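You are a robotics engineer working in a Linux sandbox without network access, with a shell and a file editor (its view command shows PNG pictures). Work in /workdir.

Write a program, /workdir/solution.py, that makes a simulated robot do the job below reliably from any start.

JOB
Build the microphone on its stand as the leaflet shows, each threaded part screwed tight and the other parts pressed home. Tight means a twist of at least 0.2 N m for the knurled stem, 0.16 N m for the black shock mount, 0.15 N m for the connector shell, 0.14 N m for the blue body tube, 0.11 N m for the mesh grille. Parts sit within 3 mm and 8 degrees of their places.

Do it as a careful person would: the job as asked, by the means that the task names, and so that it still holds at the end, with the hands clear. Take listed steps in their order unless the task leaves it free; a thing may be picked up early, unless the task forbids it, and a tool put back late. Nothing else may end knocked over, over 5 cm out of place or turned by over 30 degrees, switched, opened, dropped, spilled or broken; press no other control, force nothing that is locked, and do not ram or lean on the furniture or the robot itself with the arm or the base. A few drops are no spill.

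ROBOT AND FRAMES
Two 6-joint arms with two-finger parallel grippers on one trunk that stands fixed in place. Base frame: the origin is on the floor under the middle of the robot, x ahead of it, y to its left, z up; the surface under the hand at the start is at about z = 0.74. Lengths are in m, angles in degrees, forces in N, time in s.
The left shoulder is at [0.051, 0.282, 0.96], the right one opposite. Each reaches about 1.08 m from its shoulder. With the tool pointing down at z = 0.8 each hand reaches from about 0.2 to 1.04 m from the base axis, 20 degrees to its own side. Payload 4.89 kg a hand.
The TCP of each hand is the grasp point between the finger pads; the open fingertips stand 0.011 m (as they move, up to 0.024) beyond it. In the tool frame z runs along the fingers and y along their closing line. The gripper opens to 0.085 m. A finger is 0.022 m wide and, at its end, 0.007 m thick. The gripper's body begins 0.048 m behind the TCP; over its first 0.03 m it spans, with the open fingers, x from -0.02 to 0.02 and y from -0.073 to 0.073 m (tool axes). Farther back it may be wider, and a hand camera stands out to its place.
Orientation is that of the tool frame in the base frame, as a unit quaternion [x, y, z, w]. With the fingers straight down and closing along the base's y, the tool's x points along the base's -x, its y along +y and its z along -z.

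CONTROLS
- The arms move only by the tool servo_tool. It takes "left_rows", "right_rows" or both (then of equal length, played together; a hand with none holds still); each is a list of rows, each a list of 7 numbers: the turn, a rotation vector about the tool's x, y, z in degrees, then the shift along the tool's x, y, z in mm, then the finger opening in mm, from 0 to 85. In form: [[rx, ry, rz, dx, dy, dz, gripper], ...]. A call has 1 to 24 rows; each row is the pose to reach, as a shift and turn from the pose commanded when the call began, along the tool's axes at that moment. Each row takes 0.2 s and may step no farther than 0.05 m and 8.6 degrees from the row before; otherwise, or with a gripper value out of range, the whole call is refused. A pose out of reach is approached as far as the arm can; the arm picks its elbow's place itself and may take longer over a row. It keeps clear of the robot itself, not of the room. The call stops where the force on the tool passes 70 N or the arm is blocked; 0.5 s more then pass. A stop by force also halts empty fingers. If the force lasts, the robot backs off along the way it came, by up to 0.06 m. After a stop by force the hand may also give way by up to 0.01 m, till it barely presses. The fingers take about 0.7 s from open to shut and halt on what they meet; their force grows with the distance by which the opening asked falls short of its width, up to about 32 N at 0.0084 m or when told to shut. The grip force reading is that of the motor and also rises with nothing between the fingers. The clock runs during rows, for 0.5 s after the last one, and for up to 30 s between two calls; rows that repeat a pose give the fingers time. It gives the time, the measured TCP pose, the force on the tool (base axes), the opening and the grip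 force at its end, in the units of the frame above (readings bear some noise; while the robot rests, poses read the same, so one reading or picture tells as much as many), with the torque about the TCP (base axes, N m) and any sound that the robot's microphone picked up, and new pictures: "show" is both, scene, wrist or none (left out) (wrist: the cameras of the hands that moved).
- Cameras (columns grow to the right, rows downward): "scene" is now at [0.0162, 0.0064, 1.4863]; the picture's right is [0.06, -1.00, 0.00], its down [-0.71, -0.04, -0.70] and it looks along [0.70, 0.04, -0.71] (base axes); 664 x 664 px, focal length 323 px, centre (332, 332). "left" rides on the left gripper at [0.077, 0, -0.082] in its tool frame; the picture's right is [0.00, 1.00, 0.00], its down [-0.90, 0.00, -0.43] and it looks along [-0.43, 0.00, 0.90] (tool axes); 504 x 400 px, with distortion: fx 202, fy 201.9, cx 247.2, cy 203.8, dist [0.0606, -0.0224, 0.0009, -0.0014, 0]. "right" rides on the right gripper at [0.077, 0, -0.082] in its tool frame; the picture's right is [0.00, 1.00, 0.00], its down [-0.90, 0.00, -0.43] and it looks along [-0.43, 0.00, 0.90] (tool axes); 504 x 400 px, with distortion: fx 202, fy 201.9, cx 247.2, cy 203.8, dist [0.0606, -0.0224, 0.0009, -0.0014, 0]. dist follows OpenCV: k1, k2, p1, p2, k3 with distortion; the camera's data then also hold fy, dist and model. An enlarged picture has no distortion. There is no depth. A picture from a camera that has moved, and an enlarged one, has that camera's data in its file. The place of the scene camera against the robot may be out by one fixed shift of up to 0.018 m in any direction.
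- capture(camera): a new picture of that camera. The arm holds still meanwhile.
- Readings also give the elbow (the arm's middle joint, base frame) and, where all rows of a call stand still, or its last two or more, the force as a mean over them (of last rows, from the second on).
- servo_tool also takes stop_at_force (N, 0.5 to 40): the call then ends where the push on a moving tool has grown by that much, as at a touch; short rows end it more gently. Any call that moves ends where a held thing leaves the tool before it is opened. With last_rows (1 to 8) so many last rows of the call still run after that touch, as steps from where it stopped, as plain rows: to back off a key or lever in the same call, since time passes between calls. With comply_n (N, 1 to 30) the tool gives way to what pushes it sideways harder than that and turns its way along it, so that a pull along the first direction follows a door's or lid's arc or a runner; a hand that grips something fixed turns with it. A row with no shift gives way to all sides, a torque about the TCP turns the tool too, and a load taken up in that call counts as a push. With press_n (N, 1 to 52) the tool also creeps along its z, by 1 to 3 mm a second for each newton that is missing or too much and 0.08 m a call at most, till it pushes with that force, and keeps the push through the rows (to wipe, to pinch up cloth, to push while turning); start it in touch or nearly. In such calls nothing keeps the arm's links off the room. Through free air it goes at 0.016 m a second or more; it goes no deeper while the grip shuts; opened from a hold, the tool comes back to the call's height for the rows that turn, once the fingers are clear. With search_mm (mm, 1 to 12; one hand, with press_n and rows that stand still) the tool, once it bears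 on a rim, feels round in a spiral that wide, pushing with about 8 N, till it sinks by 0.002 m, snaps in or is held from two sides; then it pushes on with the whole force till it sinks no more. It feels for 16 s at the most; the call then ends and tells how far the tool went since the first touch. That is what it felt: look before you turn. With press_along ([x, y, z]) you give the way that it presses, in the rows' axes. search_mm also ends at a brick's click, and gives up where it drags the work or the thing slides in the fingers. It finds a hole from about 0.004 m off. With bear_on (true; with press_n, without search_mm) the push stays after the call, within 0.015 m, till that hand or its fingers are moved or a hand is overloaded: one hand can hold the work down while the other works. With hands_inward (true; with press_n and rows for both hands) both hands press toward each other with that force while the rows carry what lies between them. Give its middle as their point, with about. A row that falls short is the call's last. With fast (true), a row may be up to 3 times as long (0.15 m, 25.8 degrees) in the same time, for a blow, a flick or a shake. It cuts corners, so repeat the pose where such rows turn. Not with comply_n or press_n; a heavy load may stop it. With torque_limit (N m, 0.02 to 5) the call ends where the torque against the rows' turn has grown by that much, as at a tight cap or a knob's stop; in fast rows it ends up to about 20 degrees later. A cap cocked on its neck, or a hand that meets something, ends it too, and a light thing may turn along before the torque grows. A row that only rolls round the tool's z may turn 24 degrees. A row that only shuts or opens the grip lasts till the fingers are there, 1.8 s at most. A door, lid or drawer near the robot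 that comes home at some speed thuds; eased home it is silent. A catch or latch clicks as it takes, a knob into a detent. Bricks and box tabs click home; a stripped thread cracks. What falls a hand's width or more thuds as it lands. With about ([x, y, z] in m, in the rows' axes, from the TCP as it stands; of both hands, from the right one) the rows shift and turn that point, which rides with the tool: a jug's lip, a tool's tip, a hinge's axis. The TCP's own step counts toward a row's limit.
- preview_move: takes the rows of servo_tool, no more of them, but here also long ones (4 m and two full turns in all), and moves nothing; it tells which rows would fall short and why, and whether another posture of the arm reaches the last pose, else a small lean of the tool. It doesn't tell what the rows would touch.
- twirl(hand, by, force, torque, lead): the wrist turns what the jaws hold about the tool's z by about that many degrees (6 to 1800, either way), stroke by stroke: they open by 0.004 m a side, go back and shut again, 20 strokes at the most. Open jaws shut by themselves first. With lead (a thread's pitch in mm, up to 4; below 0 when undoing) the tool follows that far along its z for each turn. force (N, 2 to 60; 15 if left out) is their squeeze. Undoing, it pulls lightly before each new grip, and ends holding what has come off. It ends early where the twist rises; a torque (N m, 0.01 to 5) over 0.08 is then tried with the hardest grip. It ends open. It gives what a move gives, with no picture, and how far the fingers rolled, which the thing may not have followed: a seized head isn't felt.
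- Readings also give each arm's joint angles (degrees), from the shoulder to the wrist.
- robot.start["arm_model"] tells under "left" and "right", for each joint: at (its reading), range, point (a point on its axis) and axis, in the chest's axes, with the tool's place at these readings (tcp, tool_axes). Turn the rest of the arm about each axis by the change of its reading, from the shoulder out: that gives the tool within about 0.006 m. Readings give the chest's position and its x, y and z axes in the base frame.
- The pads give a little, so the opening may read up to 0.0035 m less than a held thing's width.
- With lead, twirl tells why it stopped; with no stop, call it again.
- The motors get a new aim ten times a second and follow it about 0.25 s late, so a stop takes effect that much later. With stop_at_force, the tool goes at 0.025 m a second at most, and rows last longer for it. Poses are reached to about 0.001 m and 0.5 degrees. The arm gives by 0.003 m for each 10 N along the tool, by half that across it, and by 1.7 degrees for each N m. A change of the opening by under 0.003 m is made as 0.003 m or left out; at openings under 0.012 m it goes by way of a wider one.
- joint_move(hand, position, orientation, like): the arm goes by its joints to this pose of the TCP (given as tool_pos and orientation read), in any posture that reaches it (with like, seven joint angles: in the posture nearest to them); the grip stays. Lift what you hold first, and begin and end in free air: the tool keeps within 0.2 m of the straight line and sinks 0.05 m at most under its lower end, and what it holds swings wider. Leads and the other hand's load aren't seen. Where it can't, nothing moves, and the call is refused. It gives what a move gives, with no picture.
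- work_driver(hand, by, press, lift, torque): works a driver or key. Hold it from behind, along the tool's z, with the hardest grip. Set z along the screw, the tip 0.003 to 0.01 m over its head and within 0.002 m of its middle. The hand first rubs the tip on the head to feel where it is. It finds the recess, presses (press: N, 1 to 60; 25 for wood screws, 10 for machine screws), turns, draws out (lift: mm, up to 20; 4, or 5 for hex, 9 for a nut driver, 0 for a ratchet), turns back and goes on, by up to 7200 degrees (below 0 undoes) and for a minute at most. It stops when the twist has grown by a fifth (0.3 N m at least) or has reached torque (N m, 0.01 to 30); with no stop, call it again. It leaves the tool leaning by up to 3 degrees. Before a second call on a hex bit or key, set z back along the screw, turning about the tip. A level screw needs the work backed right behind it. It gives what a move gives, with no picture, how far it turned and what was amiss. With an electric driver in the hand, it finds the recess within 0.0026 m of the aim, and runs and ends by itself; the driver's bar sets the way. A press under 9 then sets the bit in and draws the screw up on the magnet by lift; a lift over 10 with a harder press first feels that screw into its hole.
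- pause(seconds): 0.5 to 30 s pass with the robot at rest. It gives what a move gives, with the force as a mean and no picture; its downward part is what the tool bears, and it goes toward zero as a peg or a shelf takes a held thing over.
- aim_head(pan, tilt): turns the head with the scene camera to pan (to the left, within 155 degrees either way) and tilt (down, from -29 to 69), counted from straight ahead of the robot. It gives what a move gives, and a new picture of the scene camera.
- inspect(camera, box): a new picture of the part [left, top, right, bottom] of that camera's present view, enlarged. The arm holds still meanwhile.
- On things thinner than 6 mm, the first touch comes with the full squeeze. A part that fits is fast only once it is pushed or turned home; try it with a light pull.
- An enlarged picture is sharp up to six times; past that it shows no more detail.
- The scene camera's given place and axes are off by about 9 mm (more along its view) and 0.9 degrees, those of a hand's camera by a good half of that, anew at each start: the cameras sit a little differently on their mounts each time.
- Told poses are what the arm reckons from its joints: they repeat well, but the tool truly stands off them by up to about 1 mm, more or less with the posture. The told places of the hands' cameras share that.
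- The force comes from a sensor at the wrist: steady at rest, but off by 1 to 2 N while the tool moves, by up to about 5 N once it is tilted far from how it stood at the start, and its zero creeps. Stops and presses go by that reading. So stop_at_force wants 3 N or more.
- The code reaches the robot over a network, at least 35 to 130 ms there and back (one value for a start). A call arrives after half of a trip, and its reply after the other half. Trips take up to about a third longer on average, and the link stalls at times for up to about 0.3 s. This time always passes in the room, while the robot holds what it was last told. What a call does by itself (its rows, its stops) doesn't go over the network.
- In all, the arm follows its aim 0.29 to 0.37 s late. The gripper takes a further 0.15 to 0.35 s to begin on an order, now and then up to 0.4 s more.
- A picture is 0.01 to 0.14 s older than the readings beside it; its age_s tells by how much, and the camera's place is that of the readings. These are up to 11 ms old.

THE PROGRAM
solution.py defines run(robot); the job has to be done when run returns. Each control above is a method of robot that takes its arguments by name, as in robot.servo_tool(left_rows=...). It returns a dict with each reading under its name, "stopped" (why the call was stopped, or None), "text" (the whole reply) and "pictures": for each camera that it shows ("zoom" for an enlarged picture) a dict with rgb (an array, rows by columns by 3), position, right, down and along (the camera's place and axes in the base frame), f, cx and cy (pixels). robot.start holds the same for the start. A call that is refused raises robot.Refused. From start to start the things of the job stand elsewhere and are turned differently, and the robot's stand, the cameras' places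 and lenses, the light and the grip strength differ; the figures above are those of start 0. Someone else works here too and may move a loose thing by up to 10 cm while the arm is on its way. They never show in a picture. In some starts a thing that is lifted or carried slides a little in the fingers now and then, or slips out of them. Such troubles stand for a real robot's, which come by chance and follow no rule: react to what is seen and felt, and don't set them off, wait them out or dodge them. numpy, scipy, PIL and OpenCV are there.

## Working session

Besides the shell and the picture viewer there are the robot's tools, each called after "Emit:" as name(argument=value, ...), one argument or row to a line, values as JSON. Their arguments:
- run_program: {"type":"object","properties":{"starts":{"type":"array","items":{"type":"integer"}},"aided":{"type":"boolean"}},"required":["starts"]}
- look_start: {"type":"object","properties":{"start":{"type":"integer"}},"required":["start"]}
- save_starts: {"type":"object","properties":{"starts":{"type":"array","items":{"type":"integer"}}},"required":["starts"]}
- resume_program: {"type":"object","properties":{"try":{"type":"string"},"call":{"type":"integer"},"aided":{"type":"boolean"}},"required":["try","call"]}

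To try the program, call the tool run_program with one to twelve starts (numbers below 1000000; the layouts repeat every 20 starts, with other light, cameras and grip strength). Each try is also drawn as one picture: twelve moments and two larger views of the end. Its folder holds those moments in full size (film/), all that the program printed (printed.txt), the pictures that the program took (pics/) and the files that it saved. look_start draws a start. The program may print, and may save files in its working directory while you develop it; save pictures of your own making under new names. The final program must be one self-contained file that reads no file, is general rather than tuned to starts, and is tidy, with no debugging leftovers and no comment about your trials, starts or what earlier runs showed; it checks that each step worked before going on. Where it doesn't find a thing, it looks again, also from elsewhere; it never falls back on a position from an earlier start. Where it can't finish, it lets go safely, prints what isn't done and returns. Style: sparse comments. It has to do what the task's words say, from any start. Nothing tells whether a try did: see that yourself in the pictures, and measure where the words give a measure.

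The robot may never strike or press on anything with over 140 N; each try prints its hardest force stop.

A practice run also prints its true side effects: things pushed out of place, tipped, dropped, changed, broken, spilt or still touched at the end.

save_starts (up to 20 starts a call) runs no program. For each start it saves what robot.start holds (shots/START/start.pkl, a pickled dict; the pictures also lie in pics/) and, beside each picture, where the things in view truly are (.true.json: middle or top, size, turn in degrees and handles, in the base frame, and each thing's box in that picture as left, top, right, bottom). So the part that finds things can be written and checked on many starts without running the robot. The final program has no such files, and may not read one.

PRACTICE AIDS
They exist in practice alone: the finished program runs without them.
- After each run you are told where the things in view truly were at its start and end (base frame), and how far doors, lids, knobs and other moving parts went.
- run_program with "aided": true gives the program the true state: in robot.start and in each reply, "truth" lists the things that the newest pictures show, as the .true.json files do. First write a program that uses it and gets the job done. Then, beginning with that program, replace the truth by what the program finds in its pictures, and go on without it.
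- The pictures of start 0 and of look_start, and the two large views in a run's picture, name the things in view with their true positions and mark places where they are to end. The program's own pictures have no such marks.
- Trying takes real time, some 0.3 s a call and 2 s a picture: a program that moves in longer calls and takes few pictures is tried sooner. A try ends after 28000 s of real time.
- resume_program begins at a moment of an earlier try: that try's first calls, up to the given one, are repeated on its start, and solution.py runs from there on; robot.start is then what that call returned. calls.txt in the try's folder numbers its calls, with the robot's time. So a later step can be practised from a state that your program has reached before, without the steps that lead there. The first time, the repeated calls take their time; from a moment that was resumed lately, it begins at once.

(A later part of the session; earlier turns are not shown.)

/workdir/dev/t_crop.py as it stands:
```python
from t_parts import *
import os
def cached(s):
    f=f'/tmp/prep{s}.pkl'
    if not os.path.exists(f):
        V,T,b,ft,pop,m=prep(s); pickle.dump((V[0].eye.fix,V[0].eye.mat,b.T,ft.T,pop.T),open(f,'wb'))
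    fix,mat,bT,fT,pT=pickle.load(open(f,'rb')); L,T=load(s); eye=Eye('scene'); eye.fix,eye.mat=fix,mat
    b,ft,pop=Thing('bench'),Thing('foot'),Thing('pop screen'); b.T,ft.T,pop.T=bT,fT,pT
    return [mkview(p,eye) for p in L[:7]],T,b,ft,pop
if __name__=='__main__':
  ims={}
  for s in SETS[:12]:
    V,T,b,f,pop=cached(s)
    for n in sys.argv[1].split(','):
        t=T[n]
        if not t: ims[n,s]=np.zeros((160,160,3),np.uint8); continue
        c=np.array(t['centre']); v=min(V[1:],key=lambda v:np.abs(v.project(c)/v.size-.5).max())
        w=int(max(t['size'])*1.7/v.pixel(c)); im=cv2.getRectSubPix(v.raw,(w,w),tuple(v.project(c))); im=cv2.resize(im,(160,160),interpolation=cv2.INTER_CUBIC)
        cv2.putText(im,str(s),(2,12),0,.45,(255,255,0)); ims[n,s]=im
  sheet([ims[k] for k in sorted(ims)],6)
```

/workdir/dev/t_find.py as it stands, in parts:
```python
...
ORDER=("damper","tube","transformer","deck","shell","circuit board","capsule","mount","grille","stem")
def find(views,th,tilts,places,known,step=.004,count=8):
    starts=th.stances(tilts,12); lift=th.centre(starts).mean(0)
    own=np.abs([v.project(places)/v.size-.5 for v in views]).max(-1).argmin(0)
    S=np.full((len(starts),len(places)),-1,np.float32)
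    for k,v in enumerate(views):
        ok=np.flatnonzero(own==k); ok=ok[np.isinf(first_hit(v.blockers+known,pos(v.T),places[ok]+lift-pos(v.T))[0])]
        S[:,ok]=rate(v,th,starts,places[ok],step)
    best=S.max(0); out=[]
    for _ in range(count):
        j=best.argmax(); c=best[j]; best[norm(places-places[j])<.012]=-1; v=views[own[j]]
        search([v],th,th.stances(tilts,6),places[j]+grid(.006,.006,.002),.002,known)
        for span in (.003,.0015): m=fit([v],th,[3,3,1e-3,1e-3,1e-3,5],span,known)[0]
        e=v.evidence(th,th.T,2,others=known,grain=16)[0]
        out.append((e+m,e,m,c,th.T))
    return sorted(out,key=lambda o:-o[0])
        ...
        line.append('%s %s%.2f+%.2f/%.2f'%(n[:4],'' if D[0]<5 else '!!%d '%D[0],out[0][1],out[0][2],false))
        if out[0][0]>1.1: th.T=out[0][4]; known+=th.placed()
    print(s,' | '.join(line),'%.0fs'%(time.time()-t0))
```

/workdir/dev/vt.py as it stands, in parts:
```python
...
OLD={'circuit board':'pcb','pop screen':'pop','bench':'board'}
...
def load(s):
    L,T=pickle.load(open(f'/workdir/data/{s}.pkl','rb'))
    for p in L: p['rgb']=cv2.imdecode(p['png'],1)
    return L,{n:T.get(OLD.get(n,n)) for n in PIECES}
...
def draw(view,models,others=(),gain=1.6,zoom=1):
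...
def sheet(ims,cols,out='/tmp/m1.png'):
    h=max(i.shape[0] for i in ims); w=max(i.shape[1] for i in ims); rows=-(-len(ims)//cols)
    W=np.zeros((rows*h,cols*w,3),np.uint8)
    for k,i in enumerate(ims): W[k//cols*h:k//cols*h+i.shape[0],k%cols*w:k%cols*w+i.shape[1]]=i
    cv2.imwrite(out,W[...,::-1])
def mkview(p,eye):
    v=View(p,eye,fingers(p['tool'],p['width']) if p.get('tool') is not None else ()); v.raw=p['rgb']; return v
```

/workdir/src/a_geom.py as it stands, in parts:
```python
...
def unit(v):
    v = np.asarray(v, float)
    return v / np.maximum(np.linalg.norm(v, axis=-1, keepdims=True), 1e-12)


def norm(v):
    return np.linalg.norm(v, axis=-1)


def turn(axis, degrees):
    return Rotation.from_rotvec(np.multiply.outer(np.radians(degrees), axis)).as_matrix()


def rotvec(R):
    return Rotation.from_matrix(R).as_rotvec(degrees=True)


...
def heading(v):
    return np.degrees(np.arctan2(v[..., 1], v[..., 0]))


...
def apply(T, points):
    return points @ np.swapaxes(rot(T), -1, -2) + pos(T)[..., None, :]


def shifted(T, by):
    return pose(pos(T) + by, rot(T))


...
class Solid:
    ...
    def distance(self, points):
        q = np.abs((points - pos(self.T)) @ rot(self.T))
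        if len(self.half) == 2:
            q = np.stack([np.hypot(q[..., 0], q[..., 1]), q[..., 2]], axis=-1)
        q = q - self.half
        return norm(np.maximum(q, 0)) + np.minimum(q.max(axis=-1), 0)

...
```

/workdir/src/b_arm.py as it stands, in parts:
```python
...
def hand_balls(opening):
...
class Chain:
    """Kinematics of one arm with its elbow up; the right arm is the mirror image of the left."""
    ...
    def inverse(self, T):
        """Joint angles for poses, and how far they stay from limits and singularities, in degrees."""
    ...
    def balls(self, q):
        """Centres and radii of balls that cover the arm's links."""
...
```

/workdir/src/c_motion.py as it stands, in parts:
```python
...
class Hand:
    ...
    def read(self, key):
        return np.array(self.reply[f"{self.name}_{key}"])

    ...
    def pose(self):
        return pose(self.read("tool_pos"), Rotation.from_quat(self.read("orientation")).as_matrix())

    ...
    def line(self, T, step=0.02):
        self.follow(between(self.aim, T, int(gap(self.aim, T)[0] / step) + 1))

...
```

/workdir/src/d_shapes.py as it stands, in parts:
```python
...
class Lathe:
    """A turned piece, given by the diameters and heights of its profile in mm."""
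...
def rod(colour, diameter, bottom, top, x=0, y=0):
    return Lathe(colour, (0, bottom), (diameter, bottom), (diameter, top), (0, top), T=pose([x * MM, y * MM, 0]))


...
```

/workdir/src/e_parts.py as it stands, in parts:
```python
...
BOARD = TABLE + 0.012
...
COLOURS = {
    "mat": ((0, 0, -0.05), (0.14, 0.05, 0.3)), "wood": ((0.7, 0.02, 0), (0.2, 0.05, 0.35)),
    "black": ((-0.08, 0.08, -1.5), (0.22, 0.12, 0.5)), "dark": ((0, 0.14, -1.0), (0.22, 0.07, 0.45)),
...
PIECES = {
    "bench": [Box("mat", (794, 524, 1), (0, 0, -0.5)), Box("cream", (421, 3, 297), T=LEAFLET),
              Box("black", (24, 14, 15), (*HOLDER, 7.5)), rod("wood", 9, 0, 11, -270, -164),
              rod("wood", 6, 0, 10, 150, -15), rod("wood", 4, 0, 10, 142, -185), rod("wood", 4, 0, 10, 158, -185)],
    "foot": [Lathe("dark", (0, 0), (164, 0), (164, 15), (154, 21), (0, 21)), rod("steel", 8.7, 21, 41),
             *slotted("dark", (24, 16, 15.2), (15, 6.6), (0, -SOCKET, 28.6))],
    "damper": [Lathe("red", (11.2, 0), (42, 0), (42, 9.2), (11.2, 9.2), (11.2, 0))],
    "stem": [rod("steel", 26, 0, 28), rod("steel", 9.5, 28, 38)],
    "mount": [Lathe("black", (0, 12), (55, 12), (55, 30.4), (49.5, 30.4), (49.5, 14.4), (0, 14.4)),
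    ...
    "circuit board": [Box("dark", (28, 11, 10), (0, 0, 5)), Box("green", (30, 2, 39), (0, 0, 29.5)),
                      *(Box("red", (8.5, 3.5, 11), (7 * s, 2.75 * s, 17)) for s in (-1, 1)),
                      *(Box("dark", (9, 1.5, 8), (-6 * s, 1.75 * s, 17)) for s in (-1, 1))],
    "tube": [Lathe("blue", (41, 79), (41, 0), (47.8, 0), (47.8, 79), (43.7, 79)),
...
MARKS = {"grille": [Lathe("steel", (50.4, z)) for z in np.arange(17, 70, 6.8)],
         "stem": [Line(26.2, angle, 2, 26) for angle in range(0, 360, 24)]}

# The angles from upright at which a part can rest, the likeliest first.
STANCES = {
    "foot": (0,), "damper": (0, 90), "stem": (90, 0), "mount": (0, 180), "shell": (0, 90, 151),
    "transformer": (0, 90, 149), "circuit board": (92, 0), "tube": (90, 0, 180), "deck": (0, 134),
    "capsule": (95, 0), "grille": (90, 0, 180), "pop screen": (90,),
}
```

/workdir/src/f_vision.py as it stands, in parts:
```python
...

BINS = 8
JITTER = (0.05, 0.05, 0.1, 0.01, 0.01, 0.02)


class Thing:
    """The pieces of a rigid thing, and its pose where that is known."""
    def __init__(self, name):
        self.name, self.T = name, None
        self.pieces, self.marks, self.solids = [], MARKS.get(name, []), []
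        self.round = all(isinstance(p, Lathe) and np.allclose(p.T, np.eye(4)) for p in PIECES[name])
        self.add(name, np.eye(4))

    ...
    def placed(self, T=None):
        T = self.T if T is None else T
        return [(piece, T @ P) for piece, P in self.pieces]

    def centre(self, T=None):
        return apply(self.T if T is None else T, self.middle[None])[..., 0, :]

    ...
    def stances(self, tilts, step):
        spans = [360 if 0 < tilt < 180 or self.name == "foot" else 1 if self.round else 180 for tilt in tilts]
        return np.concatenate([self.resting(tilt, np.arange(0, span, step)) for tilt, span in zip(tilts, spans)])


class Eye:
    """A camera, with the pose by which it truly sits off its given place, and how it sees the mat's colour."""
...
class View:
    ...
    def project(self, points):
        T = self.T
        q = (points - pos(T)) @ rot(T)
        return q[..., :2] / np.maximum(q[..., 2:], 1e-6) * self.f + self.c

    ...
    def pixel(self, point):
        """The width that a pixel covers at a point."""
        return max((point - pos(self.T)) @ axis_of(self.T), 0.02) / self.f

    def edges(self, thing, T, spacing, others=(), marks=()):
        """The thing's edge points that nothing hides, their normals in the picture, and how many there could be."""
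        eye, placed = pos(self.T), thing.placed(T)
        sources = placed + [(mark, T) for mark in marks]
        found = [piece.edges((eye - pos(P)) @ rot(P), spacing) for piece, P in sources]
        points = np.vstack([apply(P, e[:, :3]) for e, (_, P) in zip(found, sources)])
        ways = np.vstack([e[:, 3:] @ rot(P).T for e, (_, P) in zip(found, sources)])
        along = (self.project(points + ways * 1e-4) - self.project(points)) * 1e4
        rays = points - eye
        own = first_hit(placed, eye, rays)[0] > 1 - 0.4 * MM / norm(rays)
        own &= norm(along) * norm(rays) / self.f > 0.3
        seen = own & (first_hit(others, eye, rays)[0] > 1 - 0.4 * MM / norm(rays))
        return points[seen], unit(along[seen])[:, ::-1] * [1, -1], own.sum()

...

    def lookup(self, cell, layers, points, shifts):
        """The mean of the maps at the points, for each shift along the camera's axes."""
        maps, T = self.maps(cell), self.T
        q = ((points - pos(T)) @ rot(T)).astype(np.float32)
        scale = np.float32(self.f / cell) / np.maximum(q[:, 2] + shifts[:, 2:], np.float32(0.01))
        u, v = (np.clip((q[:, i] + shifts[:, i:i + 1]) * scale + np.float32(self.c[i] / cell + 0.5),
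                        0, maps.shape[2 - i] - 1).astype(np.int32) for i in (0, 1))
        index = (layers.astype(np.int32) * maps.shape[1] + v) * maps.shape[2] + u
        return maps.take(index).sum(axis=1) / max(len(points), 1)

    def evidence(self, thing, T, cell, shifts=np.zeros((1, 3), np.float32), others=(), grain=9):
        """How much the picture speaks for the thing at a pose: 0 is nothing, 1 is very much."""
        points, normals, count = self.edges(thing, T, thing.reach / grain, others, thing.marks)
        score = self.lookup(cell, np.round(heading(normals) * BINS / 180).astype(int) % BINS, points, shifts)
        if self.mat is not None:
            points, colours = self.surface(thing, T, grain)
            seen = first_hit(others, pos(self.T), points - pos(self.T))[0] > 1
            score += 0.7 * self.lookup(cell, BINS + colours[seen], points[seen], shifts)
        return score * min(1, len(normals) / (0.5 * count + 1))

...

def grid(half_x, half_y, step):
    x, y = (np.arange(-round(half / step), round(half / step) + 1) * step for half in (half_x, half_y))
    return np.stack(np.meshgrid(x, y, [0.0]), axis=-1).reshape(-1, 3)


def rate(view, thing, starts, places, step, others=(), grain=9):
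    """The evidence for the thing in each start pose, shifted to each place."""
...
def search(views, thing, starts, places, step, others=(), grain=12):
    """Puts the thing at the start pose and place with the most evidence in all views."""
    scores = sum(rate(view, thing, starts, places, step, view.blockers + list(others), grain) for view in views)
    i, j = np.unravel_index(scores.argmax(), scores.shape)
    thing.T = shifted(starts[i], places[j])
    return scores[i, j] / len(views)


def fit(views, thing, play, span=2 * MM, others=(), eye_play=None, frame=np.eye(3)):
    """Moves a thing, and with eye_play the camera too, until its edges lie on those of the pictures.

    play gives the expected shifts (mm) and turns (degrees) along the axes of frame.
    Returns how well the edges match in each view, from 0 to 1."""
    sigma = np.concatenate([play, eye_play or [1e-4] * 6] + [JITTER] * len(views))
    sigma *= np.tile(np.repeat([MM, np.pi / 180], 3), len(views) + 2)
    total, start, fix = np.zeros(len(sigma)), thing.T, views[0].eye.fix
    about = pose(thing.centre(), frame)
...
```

View /tmp/m1.png

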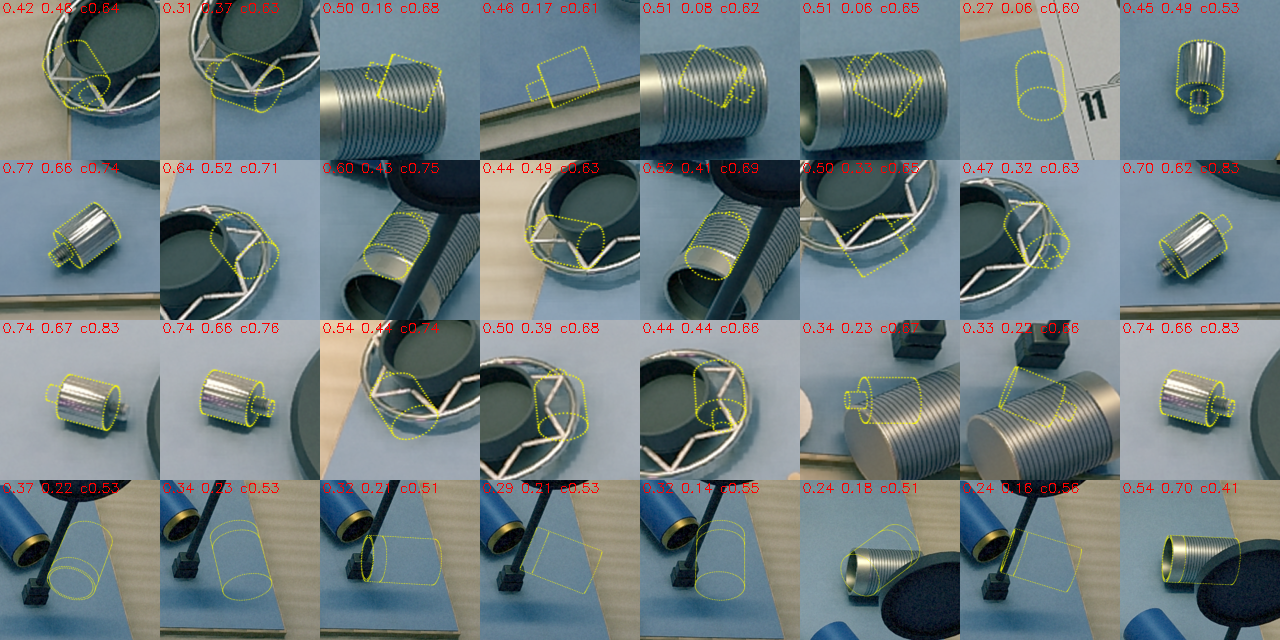

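```bash
cd /workdir; python - <<'EOF'
s=open('/workdir/src/e_parts.py').read()
s=s.replace('''"mat": ((0, 0, -0.05), (0.14, 0.05, 0.3)), "wood": ((0.7, 0.02, 0), (0.2, 0.05, 0.35)),''','''"mat": ((0, 0, -0.05), (0.14, 0.05, 0.3)), "shade": ((-0.25, 0.06, -0.55), (0.16, 0.05, 0.3)),
    "wood": ((0.7, 0.02, 0), (0.2, 0.05, 0.35)),''')
s=s.replace('''"stem": [rod("steel", 26, 0, 28), rod("steel", 9.5, 28, 38)],''','''"stem": [Lathe("steel", (0, 12), (10.5, 12), (10.5, 0), (26, 0), (26, 28), (0, 28)), rod("steel", 9.5, 28, 38)],''')
open('/workdir/src/e_parts.py','w').write(s)
s=open('/workdir/dev/t_find.py').read()
s=s.replace("def find(views,th,tilts,places,known,step=.004,count=8):","def find(views,th,tilts,places,known,step=.004,count=8,solids=()):")
s=s.replace("    own=np.abs(","    for so in solids: places=places[so.distance(places+lift)>.7*np.ptp(th.hull,axis=0).min()/2]\n    own=np.abs(")
s=s.replace("line=[]\n","line=[]; sol=[so.at(x.T) for x in (f,pop) for so in x.solids]\n")
s=s.replace("else 4)","else 4,solids=sol)")
s=s.replace("if out[0][0]>1.1: th.T=out[0][4]; known+=th.placed()","if out[0][0]>1. and out[0][1]>.3: th.T=out[0][4]; known+=th.placed(); sol+=[so.at(th.T) for so in th.solids]")
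open('/workdir/dev/t_find.py','w').write(s)
EOF
cd dev; export OMP_NUM_THREADS=1 OPENBLAS_NUM_THREADS=1; (python t_find.py 100 102 107 201 203 204 205 > /tmp/a.txt &  python t_find.py 206 208 209 211 214 217 > /tmp/b.txt; wait); cat /tmp/a.txt /tmp/b.txt | cut -d'|' -f1,6,8-
cat > t_close.py <<'EOF'
from vt import *
E=pickle.load(open('/workdir/data/eyes2.pkl','rb')); ims=[]
for s in (100,102,107):
    L,T=load(s); eyes={c:Eye(c) for c in ('left','right')}
    for c in eyes:
        eyes[c].fix=E[s,c]
    for n in PIECES:
        V=[mkview(p,eyes[p['cam']]) for p in L if p['tag']==OLD.get(n,n)]
        if not V or n=='foot': continue
        th=Thing(n); c=np.array([*T[n]['centre'][:2],BOARD]); t0=time.time()
        starts=th.stances(STANCES[n][:1],10); pl=c+[.004,-.005,0]+grid(.016,.016,.002)
        S=sum(rate(v,th,starts,pl,.002,v.blockers,12) for v in V)/len(V); out=[]
        i=S.max(1).argmax()
        for i in [i]+([(i+18)%36] if len(starts)==36 else []):
            th.T=shifted(starts[i],pl[S[i].argmax()]); c0=S[i].max()
            for span in (.003,.0015): m=fit(V,th,[3,3,.3,1,1,5],span)
            e=np.mean([v.evidence(th,th.T,3,others=v.blockers,grain=16)[0] for v in V])
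            out.append('c%.2f e%.2f m%.2f d%.1f'%(c0,e,m.mean(),norm((th.centre()-c)[:2])/MM))
            if len(out)==1 and n in sys.argv[1:]: ims+=[cv2.resize(draw(v,[th]),(315,250),interpolation=cv2.INTER_AREA) for v in V]
        print(s,'%-13s'%n,' | '.join(out),'%.1fs'%(time.time()-t0))
if ims: sheet(ims,4)
EOF
python t_close.py stem capsule "circuit board" grille
```

```text
100 damp 0.98+0.92/0.81 | circ 0.83+0.76/0.46 | moun 0.81+0.60/0.00 | gril 0.49+0.79/0.58 | stem 0.68+0.75/0.79 13s
102 damp 0.99+0.93/0.00 | circ 0.60+0.52/0.61 | moun 0.78+0.64/0.00 | gril 0.62+0.84/0.63 | stem 0.71+0.66/0.57 14s
107 damp 0.92+0.79/0.89 | circ 0.57+0.53/0.63 | moun 0.71+0.55/0.00 | gril 0.40+0.64/0.50 | stem 0.57+0.54/0.68 12s
201 damp 1.02+0.93/0.96 | circ 0.69+0.65/0.68 | moun 0.85+0.69/0.00 | gril 0.49+0.70/0.32 | stem 0.72+0.66/0.62 14s
203 damp 0.94+0.89/0.83 | circ 0.60+0.52/0.66 | moun 0.77+0.58/0.00 | gril 0.54+0.70/0.51 | stem 0.57+0.62/0.69 13s
204 damp 0.95+0.91/0.82 | circ 0.73+0.69/0.66 | moun 0.74+0.53/0.00 | gril 0.47+0.76/0.66 | stem 0.55+0.64/0.69 13s
205 damp 0.94+0.81/0.84 | circ !!178 0.28+0.38/0.67 | moun 0.77+0.64/0.54 | gril 0.75+0.79/0.00 | stem 0.65+0.66/0.73 15s
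206 damp 0.95+0.81/0.94 | circ 0.70+0.66/0.52 | moun 0.76+0.63/0.52 | gril 0.68+0.73/0.00 | stem 0.63+0.66/0.88 13s
208 damp 0.98+0.94/0.94 | circ 0.80+0.66/0.49 | moun 0.68+0.64/0.00 | gril 0.62+0.75/0.00 | stem 0.60+0.54/0.68 14s
209 damp 1.03+0.95/0.91 | circ 0.77+0.70/0.51 | moun 0.77+0.63/0.00 | gril 0.72+0.82/0.00 | stem 0.69+0.68/0.54 12s
211 damp 0.96+0.91/0.98 | circ 0.68+0.61/0.57 | moun 0.72+0.60/0.00 | gril 0.42+0.72/0.48 | stem 0.42+0.49/0.83 13s
214 damp 0.94+0.83/0.96 | circ 0.79+0.81/0.51 | moun 0.69+0.60/0.00 | gril 0.72+0.77/0.00 | stem 0.64+0.57/0.79 13s
217 damp 1.00+0.93/0.92 | circ 0.74+0.70/0.56 | moun 0.68+0.58/0.00 | gril 0.57+0.82/0.00 | stem 0.69+0.66/0.81 13s
100 damper        c0.59 e0.57 m0.80 d0.2 0.2s
100 stem          c0.55 e0.29 m0.47 d0.8 | c0.53 e0.31 m0.42 d10.7 0.4s
100 mount         c0.50 e0.36 m0.46 d0.5 0.2s
100 shell         c0.58 e0.50 m0.64 d0.1 0.2s
100 transformer   c0.49 e0.41 m0.59 d0.4 0.2s
100 circuit board c0.45 e0.43 m0.53 d0.7 | c0.38 e0.11 m0.25 d13.7 0.5s
100 deck          c0.58 e0.56 m0.68 d0.3 0.2s
102 damper        c0.56 e0.62 m0.85 d1.2 0.1s
102 stem          c0.57 e0.33 m0.45 d1.1 | c0.54 e0.38 m0.47 d11.0 0.4s
102 mount         c0.53 e0.40 m0.51 d0.6 0.2s
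102 shell         c0.64 e0.57 m0.70 d0.4 0.2s
102 transformer   c0.50 e0.47 m0.65 d0.9 0.2s
102 deck          c0.57 e0.58 m0.70 d1.2 0.2s
102 grille        c0.55 e0.57 m0.64 d0.7 | c0.50 e0.46 m0.60 d0.7 0.4s
107 mount         c0.48 e0.31 m0.41 d0.5 0.2s
107 shell         c0.60 e0.50 m0.64 d0.4 0.2s
107 transformer   c0.46 e0.38 m0.56 d0.5 0.2s
107 tube          c0.50 e0.60 m0.77 d0.5 | c0.38 e0.42 m0.60 d7.6 0.3s
107 deck          c0.65 e0.59 m0.71 d0.5 0.2s
107 grille        c0.63 e0.53 m0.63 d0.3 | c0.57 e0.45 m0.56 d0.2 0.4s
```

View /tmp/m1.png

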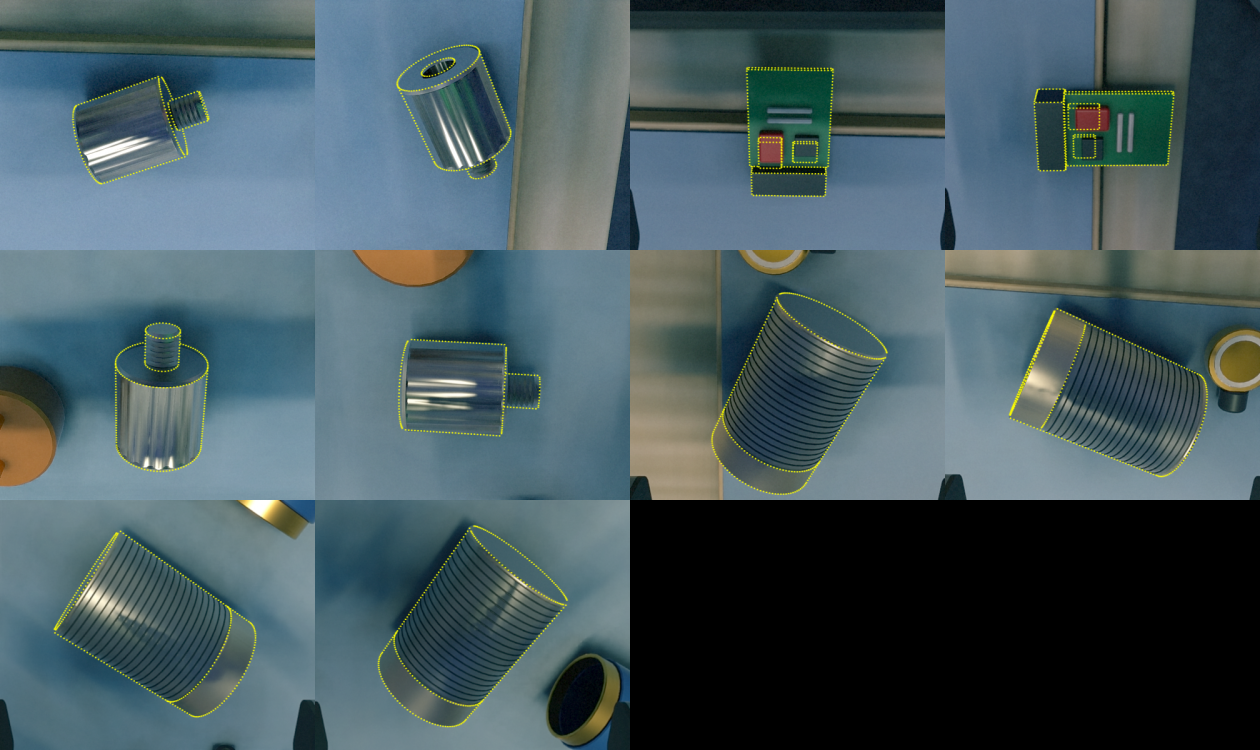

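```bash
cd /workdir; python - <<'EOF'
s=open('/workdir/src/e_parts.py').read()
s=s.replace("(7 * s, 2.75 * s, 17)","(7 * s, 2.75 * s, 20)").replace("(-6 * s, 1.75 * s, 17)","(-6 * s, 1.75 * s, 20)")
s=s.replace('''# The angles from upright''','''# For parts that look much the same end for end: the height of the body's middle, and edges of the upper end alone.
ENDS = {"stem": (14, [rod("steel", 9.5, 30, 38)]), "grille": (35.75, [Lathe("steel", (50.4, z)) for z in range(60, 70)])}

# The angles from upright''')
open('/workdir/src/e_parts.py','w').write(s)
s=open('/workdir/src/f_vision.py').read()
s=s.replace('''    def edges(self, thing, T, spacing, others=(), marks=()):''','''    def edges(self, thing, T, spacing, others=(), sources=None):''')
s=s.replace('''        sources = placed + [(mark, T) for mark in marks]
''','''        sources = sources or placed
''')
s=s.replace('''        points, normals, count = self.edges(thing, T, thing.reach / grain, others, thing.marks)
        score = self.lookup(cell, np.round(heading(normals) * BINS / 180).astype(int) % BINS, points, shifts)
''','''        sources = thing.placed(T) + [(mark, T) for mark in MARKS.get(thing.name, [])]
        points, normals, count = self.edges(thing, T, thing.reach / grain, others, sources)
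        score = self.lookup(cell, direction_bin(normals), points, shifts)
''')
s=s.replace("self.pieces, self.marks, self.solids = [], MARKS.get(name, []), []","self.pieces, self.solids = [], []")
s=s.replace("    def lookup(self, cell, layers, points, shifts):","    def lookup(self, cell, layers, points, shifts=STILL):")
s=s.replace("shifts=np.zeros((1, 3), np.float32), others","shifts=STILL, others")
s=s.replace("BINS = 8\n","BINS = 8\nSTILL = np.zeros((1, 3), np.float32)\n")
s=s.replace('''def grid(half_x''','''def direction_bin(normals):
    return np.round(heading(normals) * BINS / 180).astype(int) % BINS


def grid(half_x''')
s=s.replace('''def fit(views, thing, play''','''def tell_ends(views, thing, others=()):
    """Turns a part end for end where the pictures speak for that."""
    middle, marks = ENDS[thing.name]
    poses, scores = [thing.T, thing.T @ pose([0, 0, 2 * middle * MM], turn(EY, 180))], [0, 0]
    for view in views:
        cell = max(2, round(MM / view.pixel(thing.centre())))
        for i, T in enumerate(poses):
            points, normals, _ = view.edges(thing, T, MM, view.blockers + list(others), [(mark, T) for mark in marks])
            scores[i] += view.lookup(cell, direction_bin(normals), points)[0] * len(points)
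    thing.T = poses[np.argmax(scores)]
    return scores


def fit(views, thing, play''')
open('/workdir/src/f_vision.py','w').write(s)
EOF
cat > dev/t_ends.py <<'EOF'
from t_crop import *
E=pickle.load(open('/workdir/data/eyes2.pkl','rb'))
for s in SETS:
    V,T,b,f,pop=cached(s); L,_=load(s); line=[]
    for n in ENDS:
        th=Thing(n); c=np.array([*T[n]['centre'][:2],BOARD]); v=min(V[1:],key=lambda v:np.abs(v.project(c)/v.size-.5).max())
        sets=[[v]]; W=[p for p in L if p['tag']==n]
        if W: e=Eye('x'); e.fix=E[s,W[0]['cam']]; sets+=[[mkview(p,e) for p in W]]
        for W in sets:
            search(W,th,th.stances((90,),6),c+grid(.012,.012,.002),.002,pop.placed())
            for span in (.003,.0015): m=fit(W,th,[3,3,.3,1,1,5],span,pop.placed())
            sc=tell_ends(W,th,pop.placed()); line.append('%s%d %.0f/%.0f d%.1f'%(n,len(W),max(sc),min(sc),norm((th.centre()-c)[:2])/MM))
    print(s,' | '.join(line))
EOF
cd dev; python t_ends.py
```

```text
100 stem1 16/-2 d0.4 | stem2 32/1 d0.8 | grille1 307/-109 d1.3
102 stem1 29/2 d1.1 | stem2 46/1 d1.1 | grille1 244/152 d0.6 | grille2 977/-157 d0.7
107 stem1 21/-5 d1.4 | grille1 192/-7 d1.2 | grille2 771/-60 d0.3
201 stem1 24/-2 d0.8 | grille1 177/103 d2.3
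203 stem1 28/-1 d0.8 | grille1 88/-141 d1.0
204 stem1 19/0 d11.7 | grille1 279/278 d3.7
205 stem1 22/-6 d1.9 | grille1 429/51 d2.1
206 stem1 18/-3 d0.0 | grille1 251/-143 d0.1
208 stem1 27/-5 d0.5 | grille1 366/36 d0.5
209 stem1 32/-6 d0.8 | grille1 451/86 d1.2
211 stem1 29/-5 d0.5 | grille1 237/-7 d0.8
214 stem1 38/4 d1.6 | grille1 300/-123 d0.8
217 stem1 28/-5 d0.8 | grille1 286/159 d1.2
```

```bash
cd /workdir/dev; cat > /tmp/p.py <<'EOF'
import sys; sys.path.insert(0,'/workdir/dev')
from vt import *
S=[pickle.load(open(f'/workdir/shots/{s}/start.pkl','rb')) for s in range(20)]
def cp(p): return pose(p['position'],np.column_stack([p[k] for k in ('right','down','along')]))
for s in (0,1,2,3,7,12):
    st=S[s]; p=st['pictures']['left']; T=pose(st['left_tool_pos'],Rotation.from_quat(st['left_orientation']).as_matrix()); C=inv(T)@cp(p)
    print(s,pos(C)/MM,rotvec(rot(inv(CAMERA)@C)),p['rgb'].shape,[round(p[k],1) for k in ('f','cx','cy')],p.get('dist'),st['pictures']['scene']['position'],round(st['pictures']['scene']['f']),st['head pan, tilt'],st['chest position'])
print(S[0]['pictures']['left'].keys()); print(S[0].keys())
B=[]
for s in range(20):
    t=[t for t in json.load(open(glob.glob(f'/workdir/shots/{s}/pics/*scene.true.json')[0]))['things'] if 'work board' in t['name']][0]
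    B.append(apply(pose([*t['centre'][:2],BOARD],turn(EZ,t['yaw'])),grid(.45,.3,.03)))
ch=[Chain(S[0]['arm_model'][n],np.array(S[0]['chest position'])) for n in ('left','right')]
for x in (.2,.3,.38):
  for y in (.4,.5,.6,.7):
    row=[]
    for z in (1.15,1.25,1.35):
      worst=1;sl=99
      for c in ch:
        T=pose([x,y*c.mirror[1],z],DOWN); q,slack=c.inverse(T); sl=min(sl,slack); C,r=c.balls(q); hb=hand_balls(.085); C=np.vstack([C,apply(T,hb[:,:3])]); r=np.append(r,hb[:,3])
        for st,P in zip(S,B):
            e=np.array(st['pictures']['scene']['position']); w=unit(P-e); to=C-e; t=np.maximum(w@to.T,0)
            worst=min(worst,(np.sqrt(np.maximum(np.sum(to**2,1)-t**2,0))-r).min())
      row.append('z%.2f gap %.3f slack %.0f'%(z,worst,sl))
    print(x,y,row)
EOF
python /tmp/p.py
```

```text
0 [ 76.6   0.2 -81.9] [0.007 0.053 0.006] (400, 504, 3) [202.0, 247.2, 203.8] [ 0.061 -0.022  0.001 -0.001  0.   ] [0.016 0.006 1.486] 323 [3.6, 45.6] [0.0001, -0.0001, 0.96]
1 [ 76.9     0.046 -81.9  ] [0.007 0.001 0.072] (400, 504, 3) [202.0, 247.2, 203.8] [ 0.061 -0.022  0.001 -0.001  0.   ] [ 0.006 -0.005  1.473] 312 [-3.5, 53.6] [-0.0001, 0.0001, 0.96]
2 [ 76.663   0.153 -81.647] [-0.043  0.004  0.093] (400, 504, 3) [202.0, 247.2, 203.8] [ 0.061 -0.022  0.001 -0.001  0.   ] [ 0.003 -0.006  1.47 ] 302 [-3.9, 55.1] [-0.0001, 0.0002, 0.96]
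3 [ 76.937   0.046 -81.654] [0.009 0.089 0.056] (400, 504, 3) [202.0, 247.2, 203.8] [ 0.061 -0.022  0.001 -0.001  0.   ] [0.009 0.004 1.476] 272 [2.3, 51.4] [-0.0001, 0.0, 0.9602]
7 [ 76.6  -0.2 -81.7] [-0.005 -0.023  0.01 ] (400, 504, 3) [202.0, 247.2, 203.8] [ 0.061 -0.022  0.001 -0.001  0.   ] [-0.003 -0.014  1.465] 260 [-9.7, 58.7] [-0.0, -0.0002, 0.96]
12 [ 77.1   0.  -81.8] [0.023 0.041 0.021] (400, 504, 3) [202.0, 247.2, 203.8] [ 0.061 -0.022  0.001 -0.001  0.   ] [ 0.014 -0.015  1.485] 276 [-8.7, 46.5] [0.0, -0.0, 0.96]
dict_keys(['position', 'right', 'down', 'along', 'f', 'cx', 'cy', 'fy', 'dist', 'model', 'age_s', 'rgb'])
dict_keys(['stopped', 'text', 't', 'left_tool_pos', 'left_orientation', 'left_force', 'left_wrist_torque', 'left_width', 'left_finger_force', 'left_joint angles', 'left_elbow', 'right_tool_pos', 'right_orientation', 'right_force', 'right_wrist_torque', 'right_width', 'right_finger_force', 'right_joint angles', 'right_elbow', 'chest position', 'chest axes', 'head pan, tilt', 'pictures', 'arm_model'])
0.2 0.4 ['z1.15 gap -0.065 slack -29', 'z1.25 gap -0.067 slack -29', 'z1.35 gap -0.070 slack -29']
0.2 0.5 ['z1.15 gap -0.069 slack -19', 'z1.25 gap -0.070 slack -19', 'z1.35 gap -0.070 slack -19']
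0.2 0.6 ['z1.15 gap -0.069 slack 14', 'z1.25 gap -0.070 slack 14', 'z1.35 gap -0.067 slack 14']
0.2 0.7 ['z1.15 gap -0.068 slack 42', 'z1.25 gap -0.068 slack 55', 'z1.35 gap -0.068 slack 55']
0.3 0.4 ['z1.15 gap -0.029 slack 20', 'z1.25 gap -0.029 slack 20', 'z1.35 gap -0.029 slack 20']
0.3 0.5 ['z1.15 gap -0.062 slack 26', 'z1.25 gap -0.062 slack 26', 'z1.35 gap -0.067 slack 26']
0.3 0.6 ['z1.15 gap -0.070 slack 41', 'z1.25 gap -0.067 slack 50', 'z1.35 gap -0.068 slack 50']
0.3 0.7 ['z1.15 gap -0.065 slack 47', 'z1.25 gap -0.068 slack 55', 'z1.35 gap -0.065 slack 55']
0.38 0.4 ['z1.15 gap -0.021 slack 43', 'z1.25 gap -0.021 slack 55', 'z1.35 gap -0.021 slack 55']
0.38 0.5 ['z1.15 gap -0.044 slack 43', 'z1.25 gap -0.045 slack 55', 'z1.35 gap -0.062 slack 55']
0.38 0.6 ['z1.15 gap -0.068 slack 46', 'z1.25 gap -0.068 slack 55', 'z1.35 gap -0.066 slack 55']
0.38 0.7 ['z1.15 gap -0.067 slack 52', 'z1.25 gap -0.066 slack 55', 'z1.35 gap -0.066 slack 50']
```

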